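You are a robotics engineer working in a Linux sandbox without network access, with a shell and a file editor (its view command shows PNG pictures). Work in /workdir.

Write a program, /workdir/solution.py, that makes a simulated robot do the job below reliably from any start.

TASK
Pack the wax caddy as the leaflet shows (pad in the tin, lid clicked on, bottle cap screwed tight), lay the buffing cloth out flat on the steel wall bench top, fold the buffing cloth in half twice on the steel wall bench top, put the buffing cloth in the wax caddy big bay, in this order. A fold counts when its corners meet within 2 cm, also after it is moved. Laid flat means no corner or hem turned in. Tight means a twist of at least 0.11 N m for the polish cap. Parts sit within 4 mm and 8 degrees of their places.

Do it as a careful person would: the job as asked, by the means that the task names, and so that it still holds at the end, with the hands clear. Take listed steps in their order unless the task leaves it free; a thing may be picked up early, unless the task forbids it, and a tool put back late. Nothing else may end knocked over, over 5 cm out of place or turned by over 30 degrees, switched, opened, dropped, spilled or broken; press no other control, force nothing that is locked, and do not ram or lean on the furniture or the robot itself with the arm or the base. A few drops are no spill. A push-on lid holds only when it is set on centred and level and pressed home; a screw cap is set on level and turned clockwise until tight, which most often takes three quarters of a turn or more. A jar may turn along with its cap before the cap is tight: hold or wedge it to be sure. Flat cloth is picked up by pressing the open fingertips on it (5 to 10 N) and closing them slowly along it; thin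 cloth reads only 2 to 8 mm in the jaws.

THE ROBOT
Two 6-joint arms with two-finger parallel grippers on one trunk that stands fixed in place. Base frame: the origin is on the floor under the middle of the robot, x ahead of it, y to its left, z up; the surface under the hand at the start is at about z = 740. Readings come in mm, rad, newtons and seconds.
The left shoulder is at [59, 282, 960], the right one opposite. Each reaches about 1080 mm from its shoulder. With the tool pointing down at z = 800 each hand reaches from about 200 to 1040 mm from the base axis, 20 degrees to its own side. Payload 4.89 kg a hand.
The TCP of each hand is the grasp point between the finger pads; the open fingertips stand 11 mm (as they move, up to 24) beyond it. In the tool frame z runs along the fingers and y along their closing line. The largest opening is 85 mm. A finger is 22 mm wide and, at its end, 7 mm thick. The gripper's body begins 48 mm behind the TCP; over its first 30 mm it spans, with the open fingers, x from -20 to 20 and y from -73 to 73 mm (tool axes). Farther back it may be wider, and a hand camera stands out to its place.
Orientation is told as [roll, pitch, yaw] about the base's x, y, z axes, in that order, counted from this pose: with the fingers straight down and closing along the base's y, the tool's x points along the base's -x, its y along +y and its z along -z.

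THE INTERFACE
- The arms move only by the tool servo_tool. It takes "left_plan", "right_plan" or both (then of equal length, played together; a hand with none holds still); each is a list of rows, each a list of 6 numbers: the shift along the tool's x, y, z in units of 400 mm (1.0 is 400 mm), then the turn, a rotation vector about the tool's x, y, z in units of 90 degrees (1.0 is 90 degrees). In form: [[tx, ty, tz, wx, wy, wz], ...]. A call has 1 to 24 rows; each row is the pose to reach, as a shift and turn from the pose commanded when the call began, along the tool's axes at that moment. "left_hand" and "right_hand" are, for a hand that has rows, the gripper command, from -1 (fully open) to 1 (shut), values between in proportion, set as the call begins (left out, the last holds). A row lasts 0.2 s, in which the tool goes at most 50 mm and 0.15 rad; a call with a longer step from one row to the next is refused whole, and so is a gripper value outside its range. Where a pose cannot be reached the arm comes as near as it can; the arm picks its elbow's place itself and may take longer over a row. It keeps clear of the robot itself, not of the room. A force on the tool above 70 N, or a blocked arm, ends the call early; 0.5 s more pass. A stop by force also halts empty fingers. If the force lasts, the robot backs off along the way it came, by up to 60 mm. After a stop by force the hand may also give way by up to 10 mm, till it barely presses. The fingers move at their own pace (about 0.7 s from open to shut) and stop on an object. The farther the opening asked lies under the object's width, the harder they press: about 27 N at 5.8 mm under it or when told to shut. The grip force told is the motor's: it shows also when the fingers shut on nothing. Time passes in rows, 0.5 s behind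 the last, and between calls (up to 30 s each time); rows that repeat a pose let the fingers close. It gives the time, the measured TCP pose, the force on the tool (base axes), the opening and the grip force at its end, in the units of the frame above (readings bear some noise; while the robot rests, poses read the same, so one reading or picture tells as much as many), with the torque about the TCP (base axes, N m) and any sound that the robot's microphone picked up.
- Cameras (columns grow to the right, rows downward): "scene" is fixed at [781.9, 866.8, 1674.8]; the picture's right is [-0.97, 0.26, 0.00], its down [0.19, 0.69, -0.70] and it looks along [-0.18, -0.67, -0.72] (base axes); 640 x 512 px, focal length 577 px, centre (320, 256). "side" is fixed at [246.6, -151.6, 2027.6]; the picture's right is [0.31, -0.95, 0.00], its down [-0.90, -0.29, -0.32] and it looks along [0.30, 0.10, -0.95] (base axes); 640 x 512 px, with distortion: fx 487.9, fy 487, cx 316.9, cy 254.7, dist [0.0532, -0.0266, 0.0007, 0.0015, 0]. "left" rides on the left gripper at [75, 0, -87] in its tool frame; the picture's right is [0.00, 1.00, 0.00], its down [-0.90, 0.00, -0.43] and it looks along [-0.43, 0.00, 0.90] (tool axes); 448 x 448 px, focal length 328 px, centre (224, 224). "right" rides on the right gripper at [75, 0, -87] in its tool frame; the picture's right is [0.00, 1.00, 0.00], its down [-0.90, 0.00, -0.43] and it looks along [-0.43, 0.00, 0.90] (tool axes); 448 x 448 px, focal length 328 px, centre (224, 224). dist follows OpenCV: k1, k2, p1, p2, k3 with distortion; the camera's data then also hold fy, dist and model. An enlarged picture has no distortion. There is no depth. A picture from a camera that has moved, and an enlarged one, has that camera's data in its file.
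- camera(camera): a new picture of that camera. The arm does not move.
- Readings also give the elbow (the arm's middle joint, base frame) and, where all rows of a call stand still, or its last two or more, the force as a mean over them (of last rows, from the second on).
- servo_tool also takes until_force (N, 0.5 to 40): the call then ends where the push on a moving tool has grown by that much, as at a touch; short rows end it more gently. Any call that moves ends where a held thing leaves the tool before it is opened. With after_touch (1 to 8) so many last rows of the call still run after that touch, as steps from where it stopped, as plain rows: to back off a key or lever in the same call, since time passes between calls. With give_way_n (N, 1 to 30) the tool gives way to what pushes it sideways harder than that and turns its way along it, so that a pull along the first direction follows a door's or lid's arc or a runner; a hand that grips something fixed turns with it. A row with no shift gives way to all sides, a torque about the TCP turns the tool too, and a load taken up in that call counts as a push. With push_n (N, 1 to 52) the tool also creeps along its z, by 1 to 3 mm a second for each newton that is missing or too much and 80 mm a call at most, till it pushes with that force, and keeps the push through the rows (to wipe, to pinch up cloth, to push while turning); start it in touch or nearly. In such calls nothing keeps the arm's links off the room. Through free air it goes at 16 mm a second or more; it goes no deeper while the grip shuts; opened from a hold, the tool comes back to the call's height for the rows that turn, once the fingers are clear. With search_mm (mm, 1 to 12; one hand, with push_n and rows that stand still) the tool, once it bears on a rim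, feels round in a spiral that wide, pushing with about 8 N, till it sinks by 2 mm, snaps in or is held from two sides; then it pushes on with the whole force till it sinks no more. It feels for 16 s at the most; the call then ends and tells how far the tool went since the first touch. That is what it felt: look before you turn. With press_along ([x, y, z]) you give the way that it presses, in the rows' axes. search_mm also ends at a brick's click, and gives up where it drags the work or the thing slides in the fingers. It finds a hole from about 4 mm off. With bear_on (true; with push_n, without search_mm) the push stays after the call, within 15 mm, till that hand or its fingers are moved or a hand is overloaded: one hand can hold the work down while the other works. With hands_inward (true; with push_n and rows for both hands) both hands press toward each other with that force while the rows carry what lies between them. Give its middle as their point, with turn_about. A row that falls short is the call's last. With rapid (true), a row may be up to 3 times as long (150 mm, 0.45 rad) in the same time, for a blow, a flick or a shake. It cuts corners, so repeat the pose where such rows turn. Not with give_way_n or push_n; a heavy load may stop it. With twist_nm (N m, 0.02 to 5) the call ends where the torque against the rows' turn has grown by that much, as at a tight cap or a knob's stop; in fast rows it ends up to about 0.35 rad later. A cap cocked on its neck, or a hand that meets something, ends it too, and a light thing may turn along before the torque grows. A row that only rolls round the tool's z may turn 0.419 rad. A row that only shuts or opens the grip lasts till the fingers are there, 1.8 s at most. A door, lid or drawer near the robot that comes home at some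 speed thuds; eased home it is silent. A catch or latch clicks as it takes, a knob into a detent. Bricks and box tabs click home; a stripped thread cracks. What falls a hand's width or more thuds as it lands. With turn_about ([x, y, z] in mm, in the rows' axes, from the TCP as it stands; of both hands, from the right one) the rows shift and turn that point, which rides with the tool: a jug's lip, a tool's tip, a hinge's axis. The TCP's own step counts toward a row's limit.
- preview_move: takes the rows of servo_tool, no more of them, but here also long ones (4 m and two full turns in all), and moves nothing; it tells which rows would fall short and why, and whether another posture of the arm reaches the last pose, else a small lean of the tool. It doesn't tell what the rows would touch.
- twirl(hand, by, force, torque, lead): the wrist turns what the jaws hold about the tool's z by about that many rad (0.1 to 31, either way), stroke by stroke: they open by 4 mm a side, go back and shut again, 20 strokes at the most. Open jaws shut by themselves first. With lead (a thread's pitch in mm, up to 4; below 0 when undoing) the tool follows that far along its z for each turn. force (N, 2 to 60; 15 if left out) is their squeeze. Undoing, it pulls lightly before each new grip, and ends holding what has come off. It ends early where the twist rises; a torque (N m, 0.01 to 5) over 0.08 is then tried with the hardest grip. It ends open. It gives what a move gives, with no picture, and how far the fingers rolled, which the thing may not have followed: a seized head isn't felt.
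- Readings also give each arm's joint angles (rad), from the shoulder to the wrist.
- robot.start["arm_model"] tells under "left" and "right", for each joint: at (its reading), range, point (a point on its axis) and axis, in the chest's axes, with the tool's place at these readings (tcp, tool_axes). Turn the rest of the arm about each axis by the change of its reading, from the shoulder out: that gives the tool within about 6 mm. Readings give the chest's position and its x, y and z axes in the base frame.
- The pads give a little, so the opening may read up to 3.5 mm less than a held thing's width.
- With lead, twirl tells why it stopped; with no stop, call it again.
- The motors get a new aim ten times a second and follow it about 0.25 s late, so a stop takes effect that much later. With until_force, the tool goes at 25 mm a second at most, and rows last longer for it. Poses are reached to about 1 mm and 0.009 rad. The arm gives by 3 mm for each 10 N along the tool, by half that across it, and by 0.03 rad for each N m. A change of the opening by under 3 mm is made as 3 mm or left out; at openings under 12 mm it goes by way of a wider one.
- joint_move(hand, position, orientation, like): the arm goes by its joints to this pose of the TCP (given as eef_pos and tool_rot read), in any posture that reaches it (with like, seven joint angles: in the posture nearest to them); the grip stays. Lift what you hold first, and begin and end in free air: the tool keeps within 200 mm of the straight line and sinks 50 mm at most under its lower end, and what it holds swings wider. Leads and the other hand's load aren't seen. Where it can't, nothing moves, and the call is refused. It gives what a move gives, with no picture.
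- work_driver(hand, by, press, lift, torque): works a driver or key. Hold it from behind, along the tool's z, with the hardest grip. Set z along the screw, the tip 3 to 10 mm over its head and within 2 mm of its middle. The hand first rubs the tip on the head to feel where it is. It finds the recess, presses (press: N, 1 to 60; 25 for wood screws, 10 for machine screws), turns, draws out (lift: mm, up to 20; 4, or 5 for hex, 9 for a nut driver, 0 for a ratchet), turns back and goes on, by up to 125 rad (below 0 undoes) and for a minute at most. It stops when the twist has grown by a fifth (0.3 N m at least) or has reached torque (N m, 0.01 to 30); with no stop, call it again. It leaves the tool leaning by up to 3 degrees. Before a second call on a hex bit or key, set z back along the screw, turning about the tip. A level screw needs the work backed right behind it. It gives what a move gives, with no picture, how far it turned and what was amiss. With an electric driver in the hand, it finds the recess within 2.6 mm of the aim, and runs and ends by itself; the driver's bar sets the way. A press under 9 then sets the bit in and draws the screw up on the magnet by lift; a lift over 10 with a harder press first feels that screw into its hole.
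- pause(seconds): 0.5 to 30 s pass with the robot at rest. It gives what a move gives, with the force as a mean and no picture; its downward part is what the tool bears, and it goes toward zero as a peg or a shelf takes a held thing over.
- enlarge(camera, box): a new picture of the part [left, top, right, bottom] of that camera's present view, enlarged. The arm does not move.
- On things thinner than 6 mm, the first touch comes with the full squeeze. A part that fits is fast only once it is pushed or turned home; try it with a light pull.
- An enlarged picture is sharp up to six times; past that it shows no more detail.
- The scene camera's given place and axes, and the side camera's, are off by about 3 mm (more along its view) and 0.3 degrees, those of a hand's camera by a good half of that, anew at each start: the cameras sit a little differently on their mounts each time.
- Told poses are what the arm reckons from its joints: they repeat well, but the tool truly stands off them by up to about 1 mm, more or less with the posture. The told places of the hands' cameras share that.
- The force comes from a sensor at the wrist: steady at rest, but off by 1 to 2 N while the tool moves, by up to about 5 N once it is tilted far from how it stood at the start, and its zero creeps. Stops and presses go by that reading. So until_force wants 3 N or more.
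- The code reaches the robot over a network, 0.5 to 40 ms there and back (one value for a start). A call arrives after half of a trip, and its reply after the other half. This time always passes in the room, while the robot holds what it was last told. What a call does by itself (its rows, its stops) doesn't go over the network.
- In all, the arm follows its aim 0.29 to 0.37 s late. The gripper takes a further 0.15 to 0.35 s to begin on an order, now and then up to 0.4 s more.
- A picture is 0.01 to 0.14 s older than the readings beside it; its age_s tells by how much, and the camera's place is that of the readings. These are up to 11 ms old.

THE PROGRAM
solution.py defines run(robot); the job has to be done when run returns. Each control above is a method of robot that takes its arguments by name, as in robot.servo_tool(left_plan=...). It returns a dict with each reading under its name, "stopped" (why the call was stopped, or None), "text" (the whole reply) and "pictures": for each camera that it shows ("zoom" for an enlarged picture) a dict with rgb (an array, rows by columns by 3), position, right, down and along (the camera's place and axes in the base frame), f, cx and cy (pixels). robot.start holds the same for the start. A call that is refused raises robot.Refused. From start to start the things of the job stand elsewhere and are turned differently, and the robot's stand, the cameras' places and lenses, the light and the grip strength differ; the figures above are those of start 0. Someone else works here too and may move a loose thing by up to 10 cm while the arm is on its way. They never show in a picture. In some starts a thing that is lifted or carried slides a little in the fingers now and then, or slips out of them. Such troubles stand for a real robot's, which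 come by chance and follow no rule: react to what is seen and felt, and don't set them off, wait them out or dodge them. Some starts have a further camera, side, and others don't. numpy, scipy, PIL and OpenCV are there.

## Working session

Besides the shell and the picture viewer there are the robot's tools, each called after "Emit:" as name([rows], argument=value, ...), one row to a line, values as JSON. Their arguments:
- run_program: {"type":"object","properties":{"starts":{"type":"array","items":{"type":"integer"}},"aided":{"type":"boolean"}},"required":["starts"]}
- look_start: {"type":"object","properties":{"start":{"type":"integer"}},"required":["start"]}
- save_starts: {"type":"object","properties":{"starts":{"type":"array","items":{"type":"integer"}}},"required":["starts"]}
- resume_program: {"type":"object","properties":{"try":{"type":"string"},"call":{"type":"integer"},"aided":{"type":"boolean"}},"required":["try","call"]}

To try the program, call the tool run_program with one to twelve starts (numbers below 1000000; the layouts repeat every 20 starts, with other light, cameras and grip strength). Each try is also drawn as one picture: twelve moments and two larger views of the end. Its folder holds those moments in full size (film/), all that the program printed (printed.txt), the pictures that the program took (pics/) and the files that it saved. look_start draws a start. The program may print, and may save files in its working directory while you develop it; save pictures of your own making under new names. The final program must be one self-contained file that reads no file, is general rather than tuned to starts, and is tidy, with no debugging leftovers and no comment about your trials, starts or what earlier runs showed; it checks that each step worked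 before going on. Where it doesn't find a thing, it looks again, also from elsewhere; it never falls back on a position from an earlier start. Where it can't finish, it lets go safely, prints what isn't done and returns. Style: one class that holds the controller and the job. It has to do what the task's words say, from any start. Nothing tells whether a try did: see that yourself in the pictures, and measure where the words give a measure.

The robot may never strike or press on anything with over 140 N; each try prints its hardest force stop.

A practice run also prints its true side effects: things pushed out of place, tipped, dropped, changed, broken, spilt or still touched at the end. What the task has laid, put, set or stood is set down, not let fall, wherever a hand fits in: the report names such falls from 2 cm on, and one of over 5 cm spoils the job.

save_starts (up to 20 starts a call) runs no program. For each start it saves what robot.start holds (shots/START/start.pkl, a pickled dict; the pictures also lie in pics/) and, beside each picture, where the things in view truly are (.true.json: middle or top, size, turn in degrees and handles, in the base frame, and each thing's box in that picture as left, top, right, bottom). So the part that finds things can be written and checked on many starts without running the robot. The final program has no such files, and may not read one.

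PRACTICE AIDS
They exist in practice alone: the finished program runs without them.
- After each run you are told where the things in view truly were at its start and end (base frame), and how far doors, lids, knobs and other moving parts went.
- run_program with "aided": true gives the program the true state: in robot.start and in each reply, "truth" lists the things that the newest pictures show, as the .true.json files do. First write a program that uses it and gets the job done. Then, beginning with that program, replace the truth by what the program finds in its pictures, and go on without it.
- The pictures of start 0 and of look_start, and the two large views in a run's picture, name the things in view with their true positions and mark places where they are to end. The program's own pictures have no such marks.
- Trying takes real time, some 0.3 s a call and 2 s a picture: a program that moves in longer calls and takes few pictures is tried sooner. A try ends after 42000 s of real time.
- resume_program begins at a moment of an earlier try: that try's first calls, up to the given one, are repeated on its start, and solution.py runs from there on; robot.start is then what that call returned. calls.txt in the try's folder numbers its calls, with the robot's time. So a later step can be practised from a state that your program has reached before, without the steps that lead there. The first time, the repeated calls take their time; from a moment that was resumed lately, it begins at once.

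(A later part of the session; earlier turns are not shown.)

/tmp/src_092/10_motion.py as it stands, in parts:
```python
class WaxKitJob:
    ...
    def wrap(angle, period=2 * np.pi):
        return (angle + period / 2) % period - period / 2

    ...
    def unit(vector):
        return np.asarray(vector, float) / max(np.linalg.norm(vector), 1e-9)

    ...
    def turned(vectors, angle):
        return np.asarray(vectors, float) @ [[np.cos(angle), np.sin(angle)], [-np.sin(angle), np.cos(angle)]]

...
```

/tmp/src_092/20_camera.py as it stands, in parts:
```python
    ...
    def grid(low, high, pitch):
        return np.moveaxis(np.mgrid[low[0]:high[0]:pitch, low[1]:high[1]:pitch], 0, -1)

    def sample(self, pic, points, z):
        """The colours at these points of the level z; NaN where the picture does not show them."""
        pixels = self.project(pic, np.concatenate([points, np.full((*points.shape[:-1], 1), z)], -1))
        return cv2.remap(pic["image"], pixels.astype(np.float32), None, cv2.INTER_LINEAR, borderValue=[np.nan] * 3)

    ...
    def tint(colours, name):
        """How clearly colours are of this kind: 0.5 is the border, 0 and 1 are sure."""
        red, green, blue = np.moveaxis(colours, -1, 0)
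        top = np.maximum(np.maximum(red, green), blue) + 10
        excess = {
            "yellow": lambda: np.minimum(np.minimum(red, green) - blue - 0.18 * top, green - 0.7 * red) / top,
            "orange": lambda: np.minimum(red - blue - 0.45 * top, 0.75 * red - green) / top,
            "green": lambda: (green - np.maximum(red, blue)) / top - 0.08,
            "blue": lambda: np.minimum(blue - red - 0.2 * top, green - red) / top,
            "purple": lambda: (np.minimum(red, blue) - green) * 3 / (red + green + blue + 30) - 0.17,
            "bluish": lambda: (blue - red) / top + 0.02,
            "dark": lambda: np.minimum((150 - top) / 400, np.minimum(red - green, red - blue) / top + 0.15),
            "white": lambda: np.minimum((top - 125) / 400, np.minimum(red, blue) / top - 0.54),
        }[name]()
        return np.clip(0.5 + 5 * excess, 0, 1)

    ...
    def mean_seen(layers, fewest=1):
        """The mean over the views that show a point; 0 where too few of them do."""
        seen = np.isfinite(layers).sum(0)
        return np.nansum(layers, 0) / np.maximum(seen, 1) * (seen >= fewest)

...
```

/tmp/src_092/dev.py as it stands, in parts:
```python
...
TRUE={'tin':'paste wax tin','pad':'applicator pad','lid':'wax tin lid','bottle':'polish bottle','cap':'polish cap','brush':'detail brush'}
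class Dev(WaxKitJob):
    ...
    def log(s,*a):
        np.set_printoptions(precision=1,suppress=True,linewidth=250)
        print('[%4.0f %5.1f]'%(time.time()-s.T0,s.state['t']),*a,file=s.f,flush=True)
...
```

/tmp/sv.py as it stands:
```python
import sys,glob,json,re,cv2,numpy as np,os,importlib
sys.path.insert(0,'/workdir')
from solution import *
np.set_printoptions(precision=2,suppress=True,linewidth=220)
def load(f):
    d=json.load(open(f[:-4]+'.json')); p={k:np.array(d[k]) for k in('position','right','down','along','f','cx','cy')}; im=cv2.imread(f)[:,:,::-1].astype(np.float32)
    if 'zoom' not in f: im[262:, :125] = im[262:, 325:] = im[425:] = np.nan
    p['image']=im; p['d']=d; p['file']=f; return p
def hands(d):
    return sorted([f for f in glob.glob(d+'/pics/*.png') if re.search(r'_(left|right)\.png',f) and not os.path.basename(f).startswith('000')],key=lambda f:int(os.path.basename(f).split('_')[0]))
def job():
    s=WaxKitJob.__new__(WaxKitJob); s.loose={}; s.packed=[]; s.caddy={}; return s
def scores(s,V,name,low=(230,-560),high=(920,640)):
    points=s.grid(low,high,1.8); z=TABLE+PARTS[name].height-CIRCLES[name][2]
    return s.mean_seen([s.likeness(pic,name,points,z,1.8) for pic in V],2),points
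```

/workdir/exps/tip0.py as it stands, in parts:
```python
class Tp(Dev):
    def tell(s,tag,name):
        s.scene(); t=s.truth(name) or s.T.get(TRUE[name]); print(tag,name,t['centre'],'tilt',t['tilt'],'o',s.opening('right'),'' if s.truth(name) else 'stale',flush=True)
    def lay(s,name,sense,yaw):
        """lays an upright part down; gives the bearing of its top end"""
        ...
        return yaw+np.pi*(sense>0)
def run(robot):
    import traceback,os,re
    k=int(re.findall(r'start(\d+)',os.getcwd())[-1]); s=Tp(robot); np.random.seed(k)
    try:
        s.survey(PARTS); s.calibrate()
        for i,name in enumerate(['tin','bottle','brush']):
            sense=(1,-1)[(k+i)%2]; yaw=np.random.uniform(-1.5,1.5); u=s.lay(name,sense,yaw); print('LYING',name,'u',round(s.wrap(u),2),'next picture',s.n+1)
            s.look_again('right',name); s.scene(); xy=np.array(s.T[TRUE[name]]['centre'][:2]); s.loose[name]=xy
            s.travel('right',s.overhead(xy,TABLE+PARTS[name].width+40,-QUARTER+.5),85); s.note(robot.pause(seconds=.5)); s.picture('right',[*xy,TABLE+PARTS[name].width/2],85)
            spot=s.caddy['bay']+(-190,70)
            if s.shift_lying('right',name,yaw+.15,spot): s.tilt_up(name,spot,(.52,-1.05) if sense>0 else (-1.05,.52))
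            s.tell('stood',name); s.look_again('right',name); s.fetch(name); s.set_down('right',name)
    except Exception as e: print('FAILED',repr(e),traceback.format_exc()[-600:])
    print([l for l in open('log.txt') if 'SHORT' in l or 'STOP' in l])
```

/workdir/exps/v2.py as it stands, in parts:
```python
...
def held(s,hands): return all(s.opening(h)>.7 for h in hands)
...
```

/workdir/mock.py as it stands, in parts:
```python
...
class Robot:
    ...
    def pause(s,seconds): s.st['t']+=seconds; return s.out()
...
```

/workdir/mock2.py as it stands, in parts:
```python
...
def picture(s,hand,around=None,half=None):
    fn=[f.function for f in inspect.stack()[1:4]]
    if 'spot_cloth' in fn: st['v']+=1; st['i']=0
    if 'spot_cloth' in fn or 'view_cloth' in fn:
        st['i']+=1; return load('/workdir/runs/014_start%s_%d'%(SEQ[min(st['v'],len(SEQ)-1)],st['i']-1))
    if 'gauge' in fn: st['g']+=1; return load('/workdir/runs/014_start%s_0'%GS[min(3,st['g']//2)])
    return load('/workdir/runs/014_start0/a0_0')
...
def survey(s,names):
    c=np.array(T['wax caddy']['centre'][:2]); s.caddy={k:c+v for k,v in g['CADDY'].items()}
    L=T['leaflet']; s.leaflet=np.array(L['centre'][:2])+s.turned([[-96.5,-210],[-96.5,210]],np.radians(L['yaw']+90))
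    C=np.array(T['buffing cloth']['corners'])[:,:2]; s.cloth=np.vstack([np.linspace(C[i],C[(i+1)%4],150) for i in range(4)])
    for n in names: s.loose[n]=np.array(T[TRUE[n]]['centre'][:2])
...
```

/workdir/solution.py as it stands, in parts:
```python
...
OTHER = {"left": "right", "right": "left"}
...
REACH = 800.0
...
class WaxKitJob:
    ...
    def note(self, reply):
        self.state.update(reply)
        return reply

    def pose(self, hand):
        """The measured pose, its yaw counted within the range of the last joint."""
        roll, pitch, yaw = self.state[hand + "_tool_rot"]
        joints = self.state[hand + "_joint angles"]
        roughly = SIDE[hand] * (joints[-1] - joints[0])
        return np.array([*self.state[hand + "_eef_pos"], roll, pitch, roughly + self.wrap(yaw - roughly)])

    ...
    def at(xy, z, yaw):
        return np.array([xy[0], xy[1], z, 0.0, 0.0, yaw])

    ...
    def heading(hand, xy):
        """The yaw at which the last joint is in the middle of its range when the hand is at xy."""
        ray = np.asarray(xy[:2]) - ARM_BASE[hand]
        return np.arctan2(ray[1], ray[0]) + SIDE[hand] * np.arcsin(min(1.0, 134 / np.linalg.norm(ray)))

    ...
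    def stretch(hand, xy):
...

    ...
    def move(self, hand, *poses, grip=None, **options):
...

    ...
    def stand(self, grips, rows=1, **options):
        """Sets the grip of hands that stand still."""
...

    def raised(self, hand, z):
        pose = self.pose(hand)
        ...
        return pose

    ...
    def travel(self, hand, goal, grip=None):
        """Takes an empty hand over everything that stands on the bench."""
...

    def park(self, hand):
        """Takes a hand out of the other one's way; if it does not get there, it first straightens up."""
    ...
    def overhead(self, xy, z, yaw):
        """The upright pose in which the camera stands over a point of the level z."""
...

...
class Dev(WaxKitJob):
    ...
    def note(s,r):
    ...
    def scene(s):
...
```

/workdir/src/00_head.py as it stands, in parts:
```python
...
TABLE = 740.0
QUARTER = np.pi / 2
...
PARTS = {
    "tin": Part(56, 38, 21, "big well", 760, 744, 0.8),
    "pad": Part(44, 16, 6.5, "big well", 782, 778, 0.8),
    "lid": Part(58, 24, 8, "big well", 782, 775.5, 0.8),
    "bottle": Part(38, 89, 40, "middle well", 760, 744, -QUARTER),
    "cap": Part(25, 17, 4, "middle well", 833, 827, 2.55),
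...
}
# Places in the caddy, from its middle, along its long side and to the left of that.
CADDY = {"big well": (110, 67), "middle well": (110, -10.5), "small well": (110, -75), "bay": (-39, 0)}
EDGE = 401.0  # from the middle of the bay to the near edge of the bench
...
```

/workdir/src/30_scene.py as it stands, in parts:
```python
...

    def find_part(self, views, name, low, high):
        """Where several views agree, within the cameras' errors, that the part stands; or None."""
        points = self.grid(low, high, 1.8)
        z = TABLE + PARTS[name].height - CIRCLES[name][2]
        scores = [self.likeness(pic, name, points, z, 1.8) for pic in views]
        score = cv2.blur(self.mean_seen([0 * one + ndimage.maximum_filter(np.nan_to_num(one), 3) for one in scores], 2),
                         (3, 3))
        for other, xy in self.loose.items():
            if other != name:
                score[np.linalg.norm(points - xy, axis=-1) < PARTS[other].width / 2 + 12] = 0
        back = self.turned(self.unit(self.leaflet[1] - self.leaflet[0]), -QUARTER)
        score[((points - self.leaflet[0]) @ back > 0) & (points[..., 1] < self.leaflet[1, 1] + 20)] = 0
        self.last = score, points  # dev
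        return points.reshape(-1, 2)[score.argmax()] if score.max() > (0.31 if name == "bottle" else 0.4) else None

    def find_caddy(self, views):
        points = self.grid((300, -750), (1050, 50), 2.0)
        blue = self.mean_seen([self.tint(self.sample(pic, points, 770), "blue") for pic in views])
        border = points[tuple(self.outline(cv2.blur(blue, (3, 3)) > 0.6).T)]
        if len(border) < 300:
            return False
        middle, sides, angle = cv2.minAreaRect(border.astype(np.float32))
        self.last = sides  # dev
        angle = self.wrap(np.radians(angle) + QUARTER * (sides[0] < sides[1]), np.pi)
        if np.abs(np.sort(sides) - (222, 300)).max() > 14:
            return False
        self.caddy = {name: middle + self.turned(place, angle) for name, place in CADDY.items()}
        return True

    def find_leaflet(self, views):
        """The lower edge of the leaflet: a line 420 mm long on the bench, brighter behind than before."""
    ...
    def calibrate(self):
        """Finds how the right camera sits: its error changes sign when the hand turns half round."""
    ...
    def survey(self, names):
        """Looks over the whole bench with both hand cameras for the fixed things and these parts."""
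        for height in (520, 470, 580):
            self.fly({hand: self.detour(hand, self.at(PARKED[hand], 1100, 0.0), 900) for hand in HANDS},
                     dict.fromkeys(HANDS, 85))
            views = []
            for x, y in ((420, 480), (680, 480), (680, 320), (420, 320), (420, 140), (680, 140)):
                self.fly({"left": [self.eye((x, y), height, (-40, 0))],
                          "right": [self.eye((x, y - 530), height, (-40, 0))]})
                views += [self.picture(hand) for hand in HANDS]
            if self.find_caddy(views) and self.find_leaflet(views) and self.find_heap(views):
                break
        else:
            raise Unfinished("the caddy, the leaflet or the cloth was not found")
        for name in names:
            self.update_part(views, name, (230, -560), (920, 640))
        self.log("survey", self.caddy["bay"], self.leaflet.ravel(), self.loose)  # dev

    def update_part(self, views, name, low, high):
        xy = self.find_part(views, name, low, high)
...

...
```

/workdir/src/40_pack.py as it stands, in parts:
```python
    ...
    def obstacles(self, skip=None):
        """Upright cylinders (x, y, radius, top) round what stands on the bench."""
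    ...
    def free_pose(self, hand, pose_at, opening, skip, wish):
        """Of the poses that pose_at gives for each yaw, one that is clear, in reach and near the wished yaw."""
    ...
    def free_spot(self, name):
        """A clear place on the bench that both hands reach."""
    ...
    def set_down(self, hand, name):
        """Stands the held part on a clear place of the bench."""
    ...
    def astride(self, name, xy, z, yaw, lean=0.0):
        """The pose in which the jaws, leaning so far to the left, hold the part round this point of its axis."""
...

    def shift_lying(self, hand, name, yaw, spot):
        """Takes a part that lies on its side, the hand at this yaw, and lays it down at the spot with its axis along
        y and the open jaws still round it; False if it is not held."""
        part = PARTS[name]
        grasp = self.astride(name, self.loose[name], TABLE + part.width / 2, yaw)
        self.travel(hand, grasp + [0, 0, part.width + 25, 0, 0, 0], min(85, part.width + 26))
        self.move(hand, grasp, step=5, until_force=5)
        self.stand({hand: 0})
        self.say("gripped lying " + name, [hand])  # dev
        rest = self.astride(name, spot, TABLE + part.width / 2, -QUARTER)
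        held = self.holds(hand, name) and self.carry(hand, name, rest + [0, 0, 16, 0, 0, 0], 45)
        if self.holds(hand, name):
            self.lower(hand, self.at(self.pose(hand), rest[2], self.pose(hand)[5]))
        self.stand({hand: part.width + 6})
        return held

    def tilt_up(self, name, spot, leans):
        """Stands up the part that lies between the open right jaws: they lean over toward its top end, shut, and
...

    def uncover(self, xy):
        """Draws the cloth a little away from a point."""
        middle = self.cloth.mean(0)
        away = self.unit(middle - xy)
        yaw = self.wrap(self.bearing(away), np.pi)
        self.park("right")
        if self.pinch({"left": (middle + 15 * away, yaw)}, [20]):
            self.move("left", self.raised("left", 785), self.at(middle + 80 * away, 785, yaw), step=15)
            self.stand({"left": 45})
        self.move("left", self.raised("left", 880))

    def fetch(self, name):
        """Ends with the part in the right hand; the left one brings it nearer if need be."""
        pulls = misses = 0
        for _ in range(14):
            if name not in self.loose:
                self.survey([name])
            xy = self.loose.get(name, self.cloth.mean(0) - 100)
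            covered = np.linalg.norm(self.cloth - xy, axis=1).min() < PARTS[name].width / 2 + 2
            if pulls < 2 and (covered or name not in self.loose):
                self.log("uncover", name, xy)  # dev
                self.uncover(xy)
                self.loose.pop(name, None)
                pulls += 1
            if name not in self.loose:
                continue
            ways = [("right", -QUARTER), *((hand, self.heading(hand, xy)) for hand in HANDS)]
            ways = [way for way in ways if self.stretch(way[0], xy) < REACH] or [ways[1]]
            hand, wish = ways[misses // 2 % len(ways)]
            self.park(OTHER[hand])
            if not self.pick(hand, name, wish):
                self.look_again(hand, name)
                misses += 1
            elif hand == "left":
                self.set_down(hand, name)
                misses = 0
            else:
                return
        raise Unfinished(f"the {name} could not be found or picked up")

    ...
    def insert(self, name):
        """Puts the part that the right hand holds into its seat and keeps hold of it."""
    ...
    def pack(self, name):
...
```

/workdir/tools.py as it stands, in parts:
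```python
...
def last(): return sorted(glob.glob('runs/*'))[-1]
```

View /workdir/m1.png

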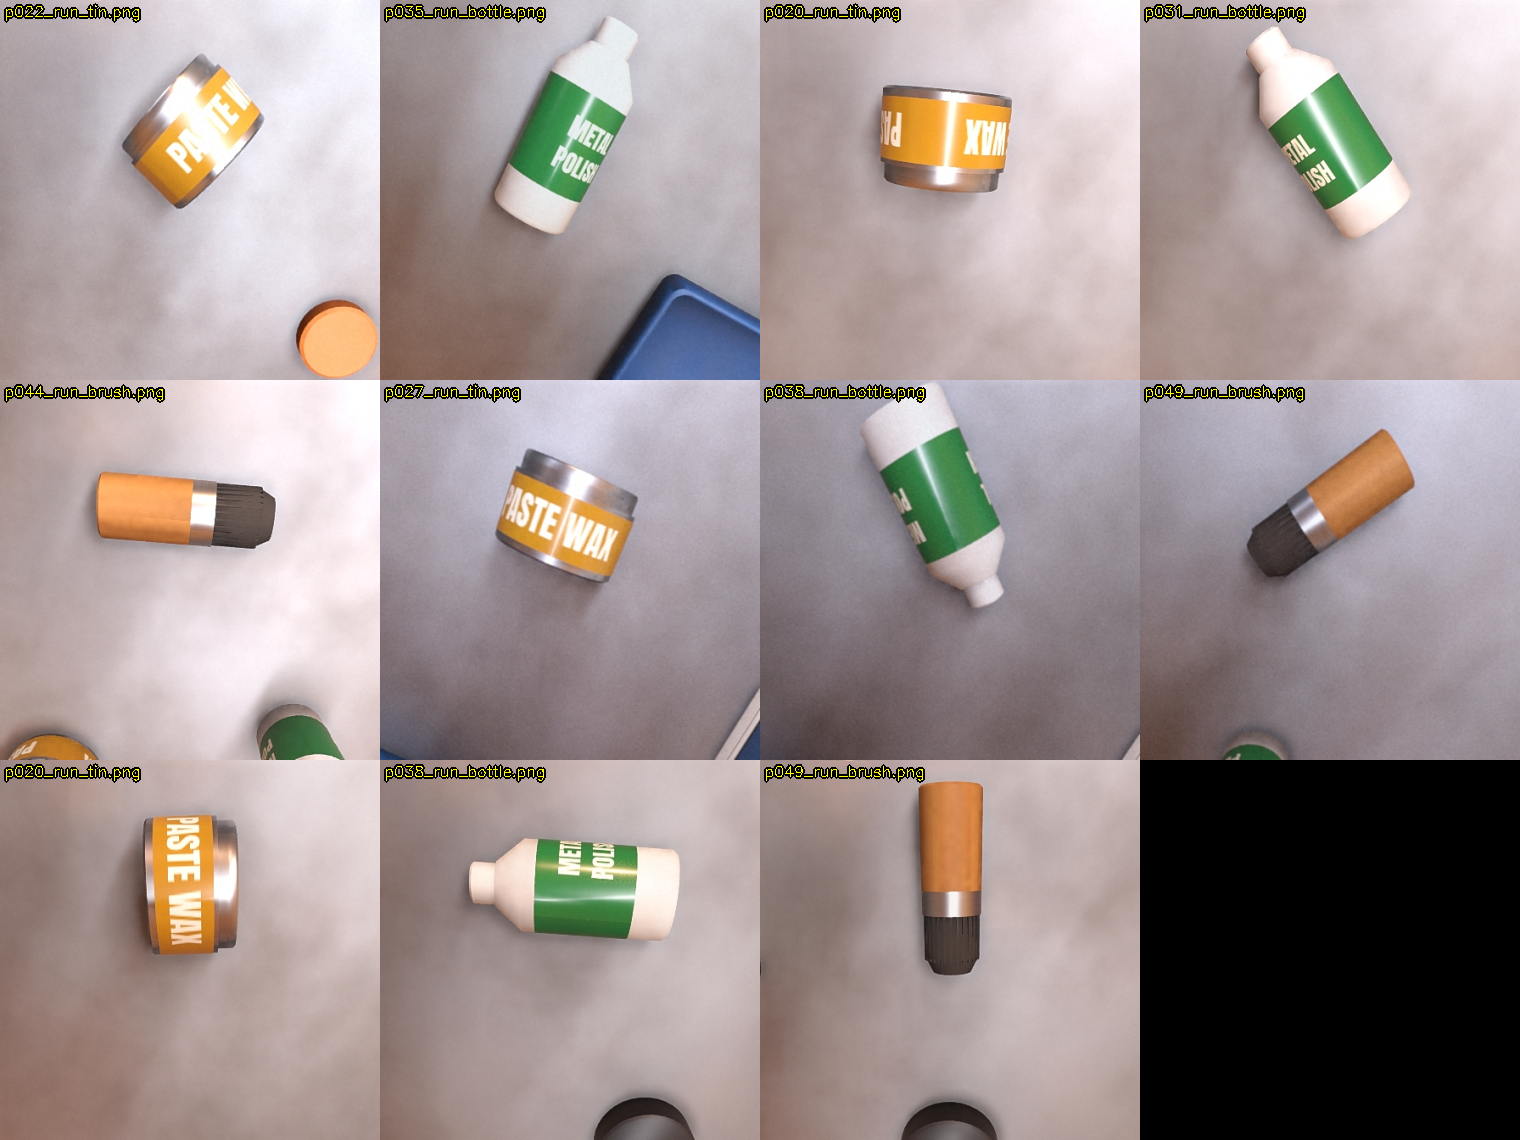

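```bash
cd /workdir && python3 - <<'EOF'
def sub(p,a,b):
    s=open(p).read(); assert s.count(a)==1,(p,a,s.count(a)); open(p,'w').write(s.replace(a,b))
sub('src/00_head.py','# Places in the caddy,','''# What a tall part shows when it lies on its side: a band's colour and ends, and the part's radius along its axis.
Side = namedtuple("Side", "colour band stations radii")
SIDES = {
    "tin": Side("orange", (-16, 9), (-20, 10, 11, 20), (28, 28, 26, 26)),
    "bottle": Side("green", (-27, 19), (-46, 20, 34, 45), (19, 19, 9, 9)),
    "brush": Side("orange", (-39, 5), (-39, 14, 32, 39), (13.5, 13.5, 12.5, 8)),
}
# Places in the caddy,''')
p='src/30_scene.py'
sub(p,'''        for other, xy in self.loose.items():
            if other != name:
                score[np.linalg.norm(points - xy, axis=-1) < PARTS[other].width / 2 + 12] = 0
        back = self.turned(self.unit(self.leaflet[1] - self.leaflet[0]), -QUARTER)
        score[((points - self.leaflet[0]) @ back > 0) & (points[..., 1] < self.leaflet[1, 1] + 20)] = 0
''','''        score[self.taken(points, name)] = 0
''')
sub(p,'''    def find_part(self, views''','''    def taken(self, points, name):
        """Tells which points lie where the leaflet or a part other than this one stands."""
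        back = self.turned(self.unit(self.leaflet[1] - self.leaflet[0]), -QUARTER)
        taken = ((points - self.leaflet[0]) @ back > 0) & (points[..., 1] < self.leaflet[1, 1] + 20)
        for other, xy in self.loose.items():
            if other != name:
                taken |= np.linalg.norm(points - xy, axis=-1) < PARTS[other].width / 2 + 12
        return taken

    def find_part(self, views''')
sub(p,'''    def find_caddy(self, views):''','''    def find_bands(self, views, name):
        """The places on the bench where the colour of the part's side shows, the clearest first."""
        points = self.caddy["bay"] + self.grid((15 - EDGE, -245), (330, 915), 3.0)
        z = TABLE + 0.7 * PARTS[name].width
        score = self.mean_seen([self.tint(self.sample(pic, points, z), SIDES[name].colour) for pic in views], 2)
        score = cv2.GaussianBlur(score * ~self.taken(points, name), (0, 0), 3)
        peaks = (score == ndimage.maximum_filter(score, 21)) & (score > 0.25)
        self.last = np.sort(score[peaks])[::-1]  # dev
        return points[peaks][np.argsort(-score[peaks])]

    def fit_lying(self, pic, name, xy):
        """The middle of the part that lies near xy in a close picture, and the bearing of its top end; or None."""
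        side, points, cells = SIDES[name], self.grid(xy - 85, xy + 85, 1.0), self.grid((-55, -55), (56, 56), 1.0)
        colours = self.sample(pic, points, TABLE + PARTS[name].width / 2)
        slopes = (np.square(np.gradient(cv2.GaussianBlur(np.log(colours + 25), (0, 0), 0.8), axis=(0, 1)))).sum((0, 3))
        edges, tint = np.nan_to_num(slopes / (slopes + 0.004)), np.nan_to_num(self.tint(colours, side.colour))
        fits = []
        for angle in np.radians(np.arange(0, 360, 6)):
            along, across = np.moveaxis(self.turned(cells, -angle), -1, 0)
            body = np.abs(across) < np.interp(along, side.stations, side.radii, 0, 0)
            band = body & (side.band[0] < along) & (along < side.band[1])
            rim = ndimage.binary_dilation(body) & ~ndimage.binary_erosion(body)
            rest = ndimage.binary_dilation(band, iterations=7) & ~band
            score = cv2.filter2D(edges, -1, rim / rim.sum()) + cv2.filter2D(tint, -1, band / band.sum() - rest / rest.sum())
            fits.append((score.max(), points.reshape(-1, 2)[score.argmax()], angle))
        score, middle, angle = max(fits, key=lambda fit: fit[0])
        self.last = score, max(f[0] for f in fits if np.cos(f[2] - angle) < 0.5)  # dev
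        return (middle, angle) if score > 0 else None

    def find_caddy(self, views):''')
EOF
./mk.sh exps/tip0.py; cat > /tmp/ly.py <<'EOF'
import sys; sys.path.insert(0,'/tmp')
from sv import *
def ld(f):
    p=load(f)
    if '_run_' in f or 'centre' in f: p['image']=cv2.imread(f)[:,:,::-1].astype(np.float32)
    return p
for d in sorted(glob.glob('runs/093_*')):
    F=sorted(glob.glob(d+'/p*.png')); s=job(); V=[ld(f) for f in F[:12]]; s.find_caddy(V); s.find_leaflet(V)
    for name,u,n in re.findall(r'LYING (\w+) u (\S+) next picture (\d+)',open(d+'/printed.txt').read()):
        n=int(n); V=[ld(f) for f in F[n-1:n+2]]; p=ld(F[n+2]); K=p['d']['known']; t=np.array(K[TRUE[name]]['centre'][:2])
        s.loose={o:np.array(K[TRUE[o]]['centre'][:2]) for o in PARTS if o!=name and TRUE[o] in K}
        up=s.find_part(V,name,t-200,t+200); us=s.last[0].max(); B=s.find_bands(V,name); bs=s.last
        line='%s %-6s upright %.2f bands %s %s'%(d[-2:],name,us,bs,[round(np.linalg.norm(b-t)) for b in B])
        for other in SIDES:
            m,a=s.fit_lying(p,other,t+(8,-6)); line+=' | %s %.2f/%.2f'%(other,*s.last)+(' off %s ang %.2f'%((m-t).round(),s.wrap(a-float(u))) if other==name else '')
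        print(line)
    for f in [f for f in F if 'centre' in f][:14]:
        p=ld(f); o=[]
        for other in SIDES: s.fit_lying(p,other,np.array(p['d']['around'][:2])); o.append(round(float(s.last[0]),2))
        print('   ',f.split('centre_')[1][:-4],o,end='')
    print()
EOF
time python3 /tmp/ly.py
```

```text
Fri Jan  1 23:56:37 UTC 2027
40 tin    upright 0.11 bands [0.47 0.29] [18, 190] | tin 1.11/0.93 off [-1.  1.] ang -0.03 | bottle 0.56/0.53 | brush 1.00/0.98
40 bottle upright 0.24 bands [0.86 0.27] [8, 311] | tin 0.81/0.80 | bottle 1.52/1.34 off [0. 0.] ang 2.21 | brush 0.90/0.89
    middlewell [0.56, 0.53, 0.59]    middlewell [0.55, 0.47, 0.58]    tin [0.5, 0.33, 0.33]    tin [0.58, 0.36, 0.36]    tin [0.52, 0.35, 0.35]    bottle [0.24, 0.22, 0.24]    bottle [0.26, 0.22, 0.24]
47 tin    upright 0.12 bands [0.53 0.35 0.33] [11, 181, 240] | tin 1.34/1.01 off [-1. -5.] ang 0.01 | bottle 0.56/0.56 | brush 1.16/1.03
47 bottle upright 0.17 bands [0.81 0.28] [14, 297] | tin 0.71/0.70 | bottle 1.47/1.34 off [ 0. -4.] ang 0.02 | brush 0.72/0.70
47 brush  upright 0.19 bands [0.76] [21] | tin 1.00/0.97 | bottle 0.45/0.43 | brush 1.78/1.41 off [-2. -4.] ang -0.02
    middlewell [0.56, 0.49, 0.59]    middlewell [0.6, 0.5, 0.58]    tin [0.64, 0.38, 0.51]    tin [0.56, 0.37, 0.39]    bottle [0.29, 0.24, 0.26]    bottle [0.38, 0.28, 0.34]    brush [0.45, 0.56, 0.39]    brush [0.3, 0.28, 0.4]    brush [0.36, 0.31, 0.5]
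48 tin    upright 0.07 bands [] [] | tin 1.19/0.94 off [-1. -1.] ang -0.01 | bottle 0.58/0.57 | brush 0.97/0.93
48 bottle upright 0.18 bands [0.86] [3] | tin 0.68/0.66 | bottle 1.54/1.37 off [-2.  1.] ang -0.03 | brush 0.60/0.59
48 brush  upright 0.21 bands [0.72] [19] | tin 0.98/0.93 | bottle 0.46/0.44 | brush 1.65/1.33 off [-1. -1.] ang 0.06
    middlewell [0.55, 0.51, 0.6]    middlewell [0.6, 0.49, 0.59]    tin [0.55, 0.34, 0.36]    tin [0.61, 0.37, 0.39]    tin [0.59, 0.36, 0.37]    tin [0.57, 0.37, 0.37]    bottle [0.37, 0.31, 0.36]    bottle [0.38, 0.29, 0.32]    brush [0.32, 0.3, 0.42]    brush [0.32, 0.3, 0.44]
51 tin    upright 0.11 bands [0.63 0.4  0.35] [321, 248, 15] | tin 1.32/1.10 off [0. 2.] ang -0.01 | bottle 0.57/0.57 | brush 1.04/1.02
51 bottle upright 0.16 bands [0.8] [9] | tin 0.74/0.71 | bottle 1.58/1.34 off [1. 3.] ang -0.01 | brush 0.73/0.71
51 brush  upright 0.19 bands [0.83] [18] | tin 1.11/0.99 | bottle 0.44/0.42 | brush 1.86/1.45 off [0. 2.] ang -0.02
    middlewell [0.55, 0.5, 0.61]    middlewell [0.57, 0.48, 0.59]    tin [0.62, 0.36, 0.44]    tin [0.56, 0.36, 0.4]    bottle [0.31, 0.27, 0.29]    bottle [0.3, 0.23, 0.27]    bottle [0.3, 0.23, 0.27]    bottle [0.44, 0.3, 0.4]    brush [0.38, 0.31, 0.54]    brush [0.35, 0.28, 0.47]
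real	0m38.343s
user	0m38.341s
sys	0m0.164s
```

```bash
cd /workdir && python3 - <<'EOF'
def sub(p,a,b):
    s=open(p).read(); assert s.count(a)==1,(p,a,s.count(a)); open(p,'w').write(s.replace(a,b))
p='src/30_scene.py'
sub(p,'''def taken(self, points, name):
        """Tells which points lie where the leaflet or a part other than this one stands."""''','''def taken(self, points, name, margin):
        """Tells which points lie under the leaflet, or within margin of a loose part other than this one."""''')
sub(p,'PARTS[other].width / 2 + 12','PARTS[other].width / 2 + margin')
sub(p,'self.taken(points, name)] = 0','self.taken(points, name, 12)] = 0')
sub(p,'~self.taken(points, name), (0, 0), 3)','~self.taken(points, name, 28), (0, 0), 3)')
sub(p,'(score > 0.25)','(score > 0.15)')
sub(p,'if score > 0 else None','if score > 0.95 else None')
sub(p,'''        slopes = (np.square(np.gradient(cv2.GaussianBlur(np.log(colours + 25), (0, 0), 0.8), axis=(0, 1)))).sum((0, 3))
''','''        slopes = np.square(np.gradient(cv2.GaussianBlur(np.log(colours + 25), (0, 0), 0.8), axis=(0, 1))).sum((0, 3))
''')
sub(p,'''            score = cv2.filter2D(edges, -1, rim / rim.sum()) + cv2.filter2D(tint, -1, band / band.sum() - rest / rest.sum())
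''','''            score = (cv2.filter2D(edges, -1, rim / rim.sum())
                     + cv2.filter2D(tint, -1, band / band.sum() - rest / rest.sum()))
''')
sub('src/20_camera.py','''            "green": lambda''','''            "amber": lambda: np.minimum(red - blue - 0.36 * top, 0.85 * red - green) / top,
            "green": lambda''')
sub('src/00_head.py','"tin": Side("orange"','"tin": Side("amber"')
EOF
./mk.sh exps/tip0.py; sed -i 's/m,a=s.fit_lying(p,other,t+(8,-6))/m,a=s.fit_lying(p,other,t+(8,-6)) or (t*0,0)/' /tmp/ly.py; python3 /tmp/ly.py | cut -c1-200 | grep -v middlewell; cat > /tmp/ly2.py <<'EOF'
import sys; sys.path.insert(0,'/tmp')
from sv import *
d='runs/092_start211'; H=hands(d); s=job(); V=[load(f) for f in H[:12]]; s.find_caddy(V); s.find_leaflet(V)
for n in PARTS: s.update_part(V,n,(230,-560),(920,640))
i=[k for k,f in enumerate(H) if '071_left' in f][0]; V=[load(f) for f in H[i:i+12]]; print(s.find_bands(V,'tin'),s.last)
F=sorted(glob.glob('runs/093_start40/p*survey*.png')); s=job(); V=[load(f) for f in F[:12]]; s.find_caddy(V); s.find_leaflet(V)
for n in PARTS: s.update_part(V,n,(230,-560),(920,640))
V=[load(f) for f in F[12:24]]
print(s.find_bands(V,'bottle'),s.last)
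s.update_part(V,'tin',(230,-560),(920,640)); print(s.loose, s.find_bands(V,'brush'),s.last)
EOF
python3 /tmp/ly2.py
```

```text
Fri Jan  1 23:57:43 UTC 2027
40 tin    upright 0.11 bands [0.63] [16] | tin 1.21/0.98 off [-1.  1.] ang -0.03 | bottle 0.56/0.53 | brush 1.00/0.98
40 bottle upright 0.24 bands [0.86] [8] | tin 0.81/0.80 | bottle 1.52/1.34 off [0. 0.] ang 2.21 | brush 0.90/0.89
47 tin    upright 0.12 bands [0.71] [11] | tin 1.41/1.09 off [-1. -4.] ang 0.01 | bottle 0.56/0.56 | brush 1.16/1.03
47 bottle upright 0.17 bands [0.81] [14] | tin 0.71/0.69 | bottle 1.47/1.34 off [ 0. -4.] ang 0.02 | brush 0.72/0.70
47 brush  upright 0.19 bands [0.76] [21] | tin 1.07/1.04 | bottle 0.45/0.43 | brush 1.78/1.41 off [-2. -4.] ang -0.02
48 tin    upright 0.07 bands [0.35] [16] | tin 1.34/1.09 off [-1. -1.] ang -0.01 | bottle 0.58/0.57 | brush 0.97/0.93
48 bottle upright 0.18 bands [0.86] [3] | tin 0.68/0.66 | bottle 1.54/1.37 off [-2.  1.] ang -0.03 | brush 0.60/0.59
48 brush  upright 0.21 bands [0.72] [19] | tin 1.05/1.00 | bottle 0.46/0.44 | brush 1.65/1.33 off [-1. -1.] ang 0.06
51 tin    upright 0.11 bands [0.52 0.37 0.27] [14, 264, 260] | tin 1.32/1.13 off [0. 2.] ang -0.01 | bottle 0.57/0.57 | brush 1.04/1.02
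51 bottle upright 0.16 bands [0.8] [9] | tin 0.74/0.71 | bottle 1.58/1.34 off [1. 3.] ang -0.01 | brush 0.73/0.71
51 brush  upright 0.19 bands [0.83] [18] | tin 1.14/1.02 | bottle 0.44/0.42 | brush 1.86/1.45 off [0. 2.] ang -0.02
[[ 628. -302.]
 [ 565. -671.]
 [ 304. -491.]
 [ 967.  172.]
 [ 967.  439.]
 [ 898.  157.]] [0.62 0.57 0.27 0.2  0.17 0.16]
[[ 491. -248.]] [0.78]
{'pad': array([620.6, -25.4]), 'lid': array([555.8, 167.2]), 'bottle': array([532.4, 266.2]), 'cap': array([726.8,   5.2]), 'brush': array([672.8, 163.6]), 'tin': array([ 420.8, -164. ])} [[ 749. -515.]
 [ 665.  169.]
 [ 626. -515.]] [0.29 0.29 0.17]
```

```bash
cd /workdir && python3 - <<'EOF'
def sub(p,a,b):
    s=open(p).read(); assert s.count(a)==1,(p,a,s.count(a)); open(p,'w').write(s.replace(a,b))
p='src/30_scene.py'
sub(p,'self.grid((15 - EDGE, -245), (330, 915), 3.0)','self.grid((15 - EDGE, -150), (250, 915), 3.0)')
sub(p,'''for the fixed things and these parts."""''','''for the fixed things and these parts; gives the views."""''')
sub(p,'''self.leaflet.ravel(), self.loose)  # dev
''','''self.leaflet.ravel(), self.loose)  # dev
        return views
''')
p='src/40_pack.py'
sub(p,'''    def uncover(self, xy):''','''    def stand_up(self, name, xy):
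        """Stands a tall part up that lies on its side near xy, or lays it within the right hand's reach for that;
        False if it is not there."""
        width = PARTS[name].width
        hand = "right" if self.stretch("right", xy) < REACH - 30 else "left"
        self.park(OTHER[hand])
        self.travel(hand, self.free_pose(hand, lambda yaw: self.overhead(xy, TABLE + width + 40, yaw), 85, name,
                                         self.heading(hand, xy)), 85)
        self.note(self.robot.pause(seconds=0.5))
        fit = self.fit_lying(self.picture(hand, [*xy, TABLE + width / 2], 85), name, xy)
        self.log("lying", name, xy, fit, self.last)  # dev
        if fit is None:
            return False
        print(f"The {name} lies on its side.")
        self.loose[name], axis = fit
        grasp = self.free_pose(
            hand, lambda yaw: self.astride(name, fit[0], TABLE + width / 2, yaw + self.wrap(axis - yaw, np.pi)),
            width + 26, name, self.pose(hand)[5])
        spot = self.caddy["bay"] + (-190, 70) if hand == "right" else self.free_spot(name)
        if self.shift_lying(hand, name, grasp, spot) and hand == "right":
            # The hand leans only half as far toward its camera as away from it.
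            self.tilt_up(name, spot, (0.52, -1.05) if np.cos(grasp[5] - axis) < 0 else (-1.05, 0.52))
        else:
            self.move(hand, self.raised(hand, 880), step=15)
            del self.loose[name]
        return True

    def uncover(self, xy):''')
sub(p,'''    def shift_lying(self, hand, name, yaw, spot):
        """Takes a part that lies on its side, the hand at this yaw, and lays it down at the spot with its axis along
        y and the open jaws still round it; False if it is not held."""
        part = PARTS[name]
        grasp = self.astride(name, self.loose[name], TABLE + part.width / 2, yaw)
''','''    def shift_lying(self, hand, name, grasp, spot):
        """Grasps a part that lies on its side and lays it down at the spot, its axis along y and the open jaws still
        round it; False if it is not held."""
        part = PARTS[name]
''')
sub(p,'''        self.stand({hand: part.width + 6})
        return held''','''        self.stand({hand: part.width + (6 if held else 26)})
        return held''')
sub(p,'''            if name not in self.loose:
                self.survey([name])
            xy =''','''            if name not in self.loose:
                views = self.survey([name])
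                if name in SIDES and name not in self.loose:
                    if any(self.stand_up(name, xy) for xy in self.find_bands(views, name)[:2]):
                        continue
            xy =''')
s=open('exps/tip0.py').read()
s=s[:s.index('def run(robot)')]+'''    def knock(s,name,ang):
        s.fetch(name); s.set_down('right',name); xy=s.loose[name]; d=s.turned([1,0],ang); z=TABLE+PARTS[name].height-12+24
        s.travel('right',s.at(xy-40*d,880,0),0); s.move('right',s.at(xy-40*d,z,0),s.at(xy+30*d,z,0),step=15); s.move('right',s.raised('right',890)); s.note(s.robot.pause(seconds=3))
def run(robot):
    import traceback,os,re
    k=int(re.findall(r'start(\\d+)',os.getcwd())[-1]); s=Tp(robot); np.random.seed(k)
    try:
        s.survey(PARTS); s.calibrate()
        for i,name in enumerate(['tin','bottle','brush']):
            if name!='tin' and k%2==0: s.knock(name,np.random.uniform(-3,3))
            else:
                yaw=np.random.uniform(-1.5,1.5); s.lay(name,(1,-1)[(k//2+i)%2],yaw)
                if k%2 and i==k//2%3:
                    s.park('right'); s.scene(); xy=np.array(s.T[TRUE[name]]['centre'][:2]); O=s.obstacles(name)
                    spot=max(s.grid((400,350),(600,450),15).reshape(-1,2),key=lambda q:(np.linalg.norm(O[:,:2]-q,axis=1)-O[:,2]).min())
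                    s.shift_lying('left',name,s.astride(name,xy,TABLE+PARTS[name].width/2,yaw),spot); s.move('left',s.raised('left',880),step=15); s.park('left')
            s.tell('tipped',name); s.pack(name); s.tell('packed',name)
    except Exception as e: print('FAILED',repr(e),traceback.format_exc()[-600:])
    print([l for l in open('log.txt') if 'SHORT' in l or 'STOP' in l or 'lying' in l and 'grip' not in l])
'''
open('exps/tip1.py','w').write(s)
EOF
./mk.sh; awk 'length>120' solution.py; python3 mock2.py | tail -2; ./mk.sh exps/tip1.py
```

```text
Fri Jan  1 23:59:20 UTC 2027
The job is done.
mock ok 302 calls 498 s
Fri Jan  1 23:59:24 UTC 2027
```

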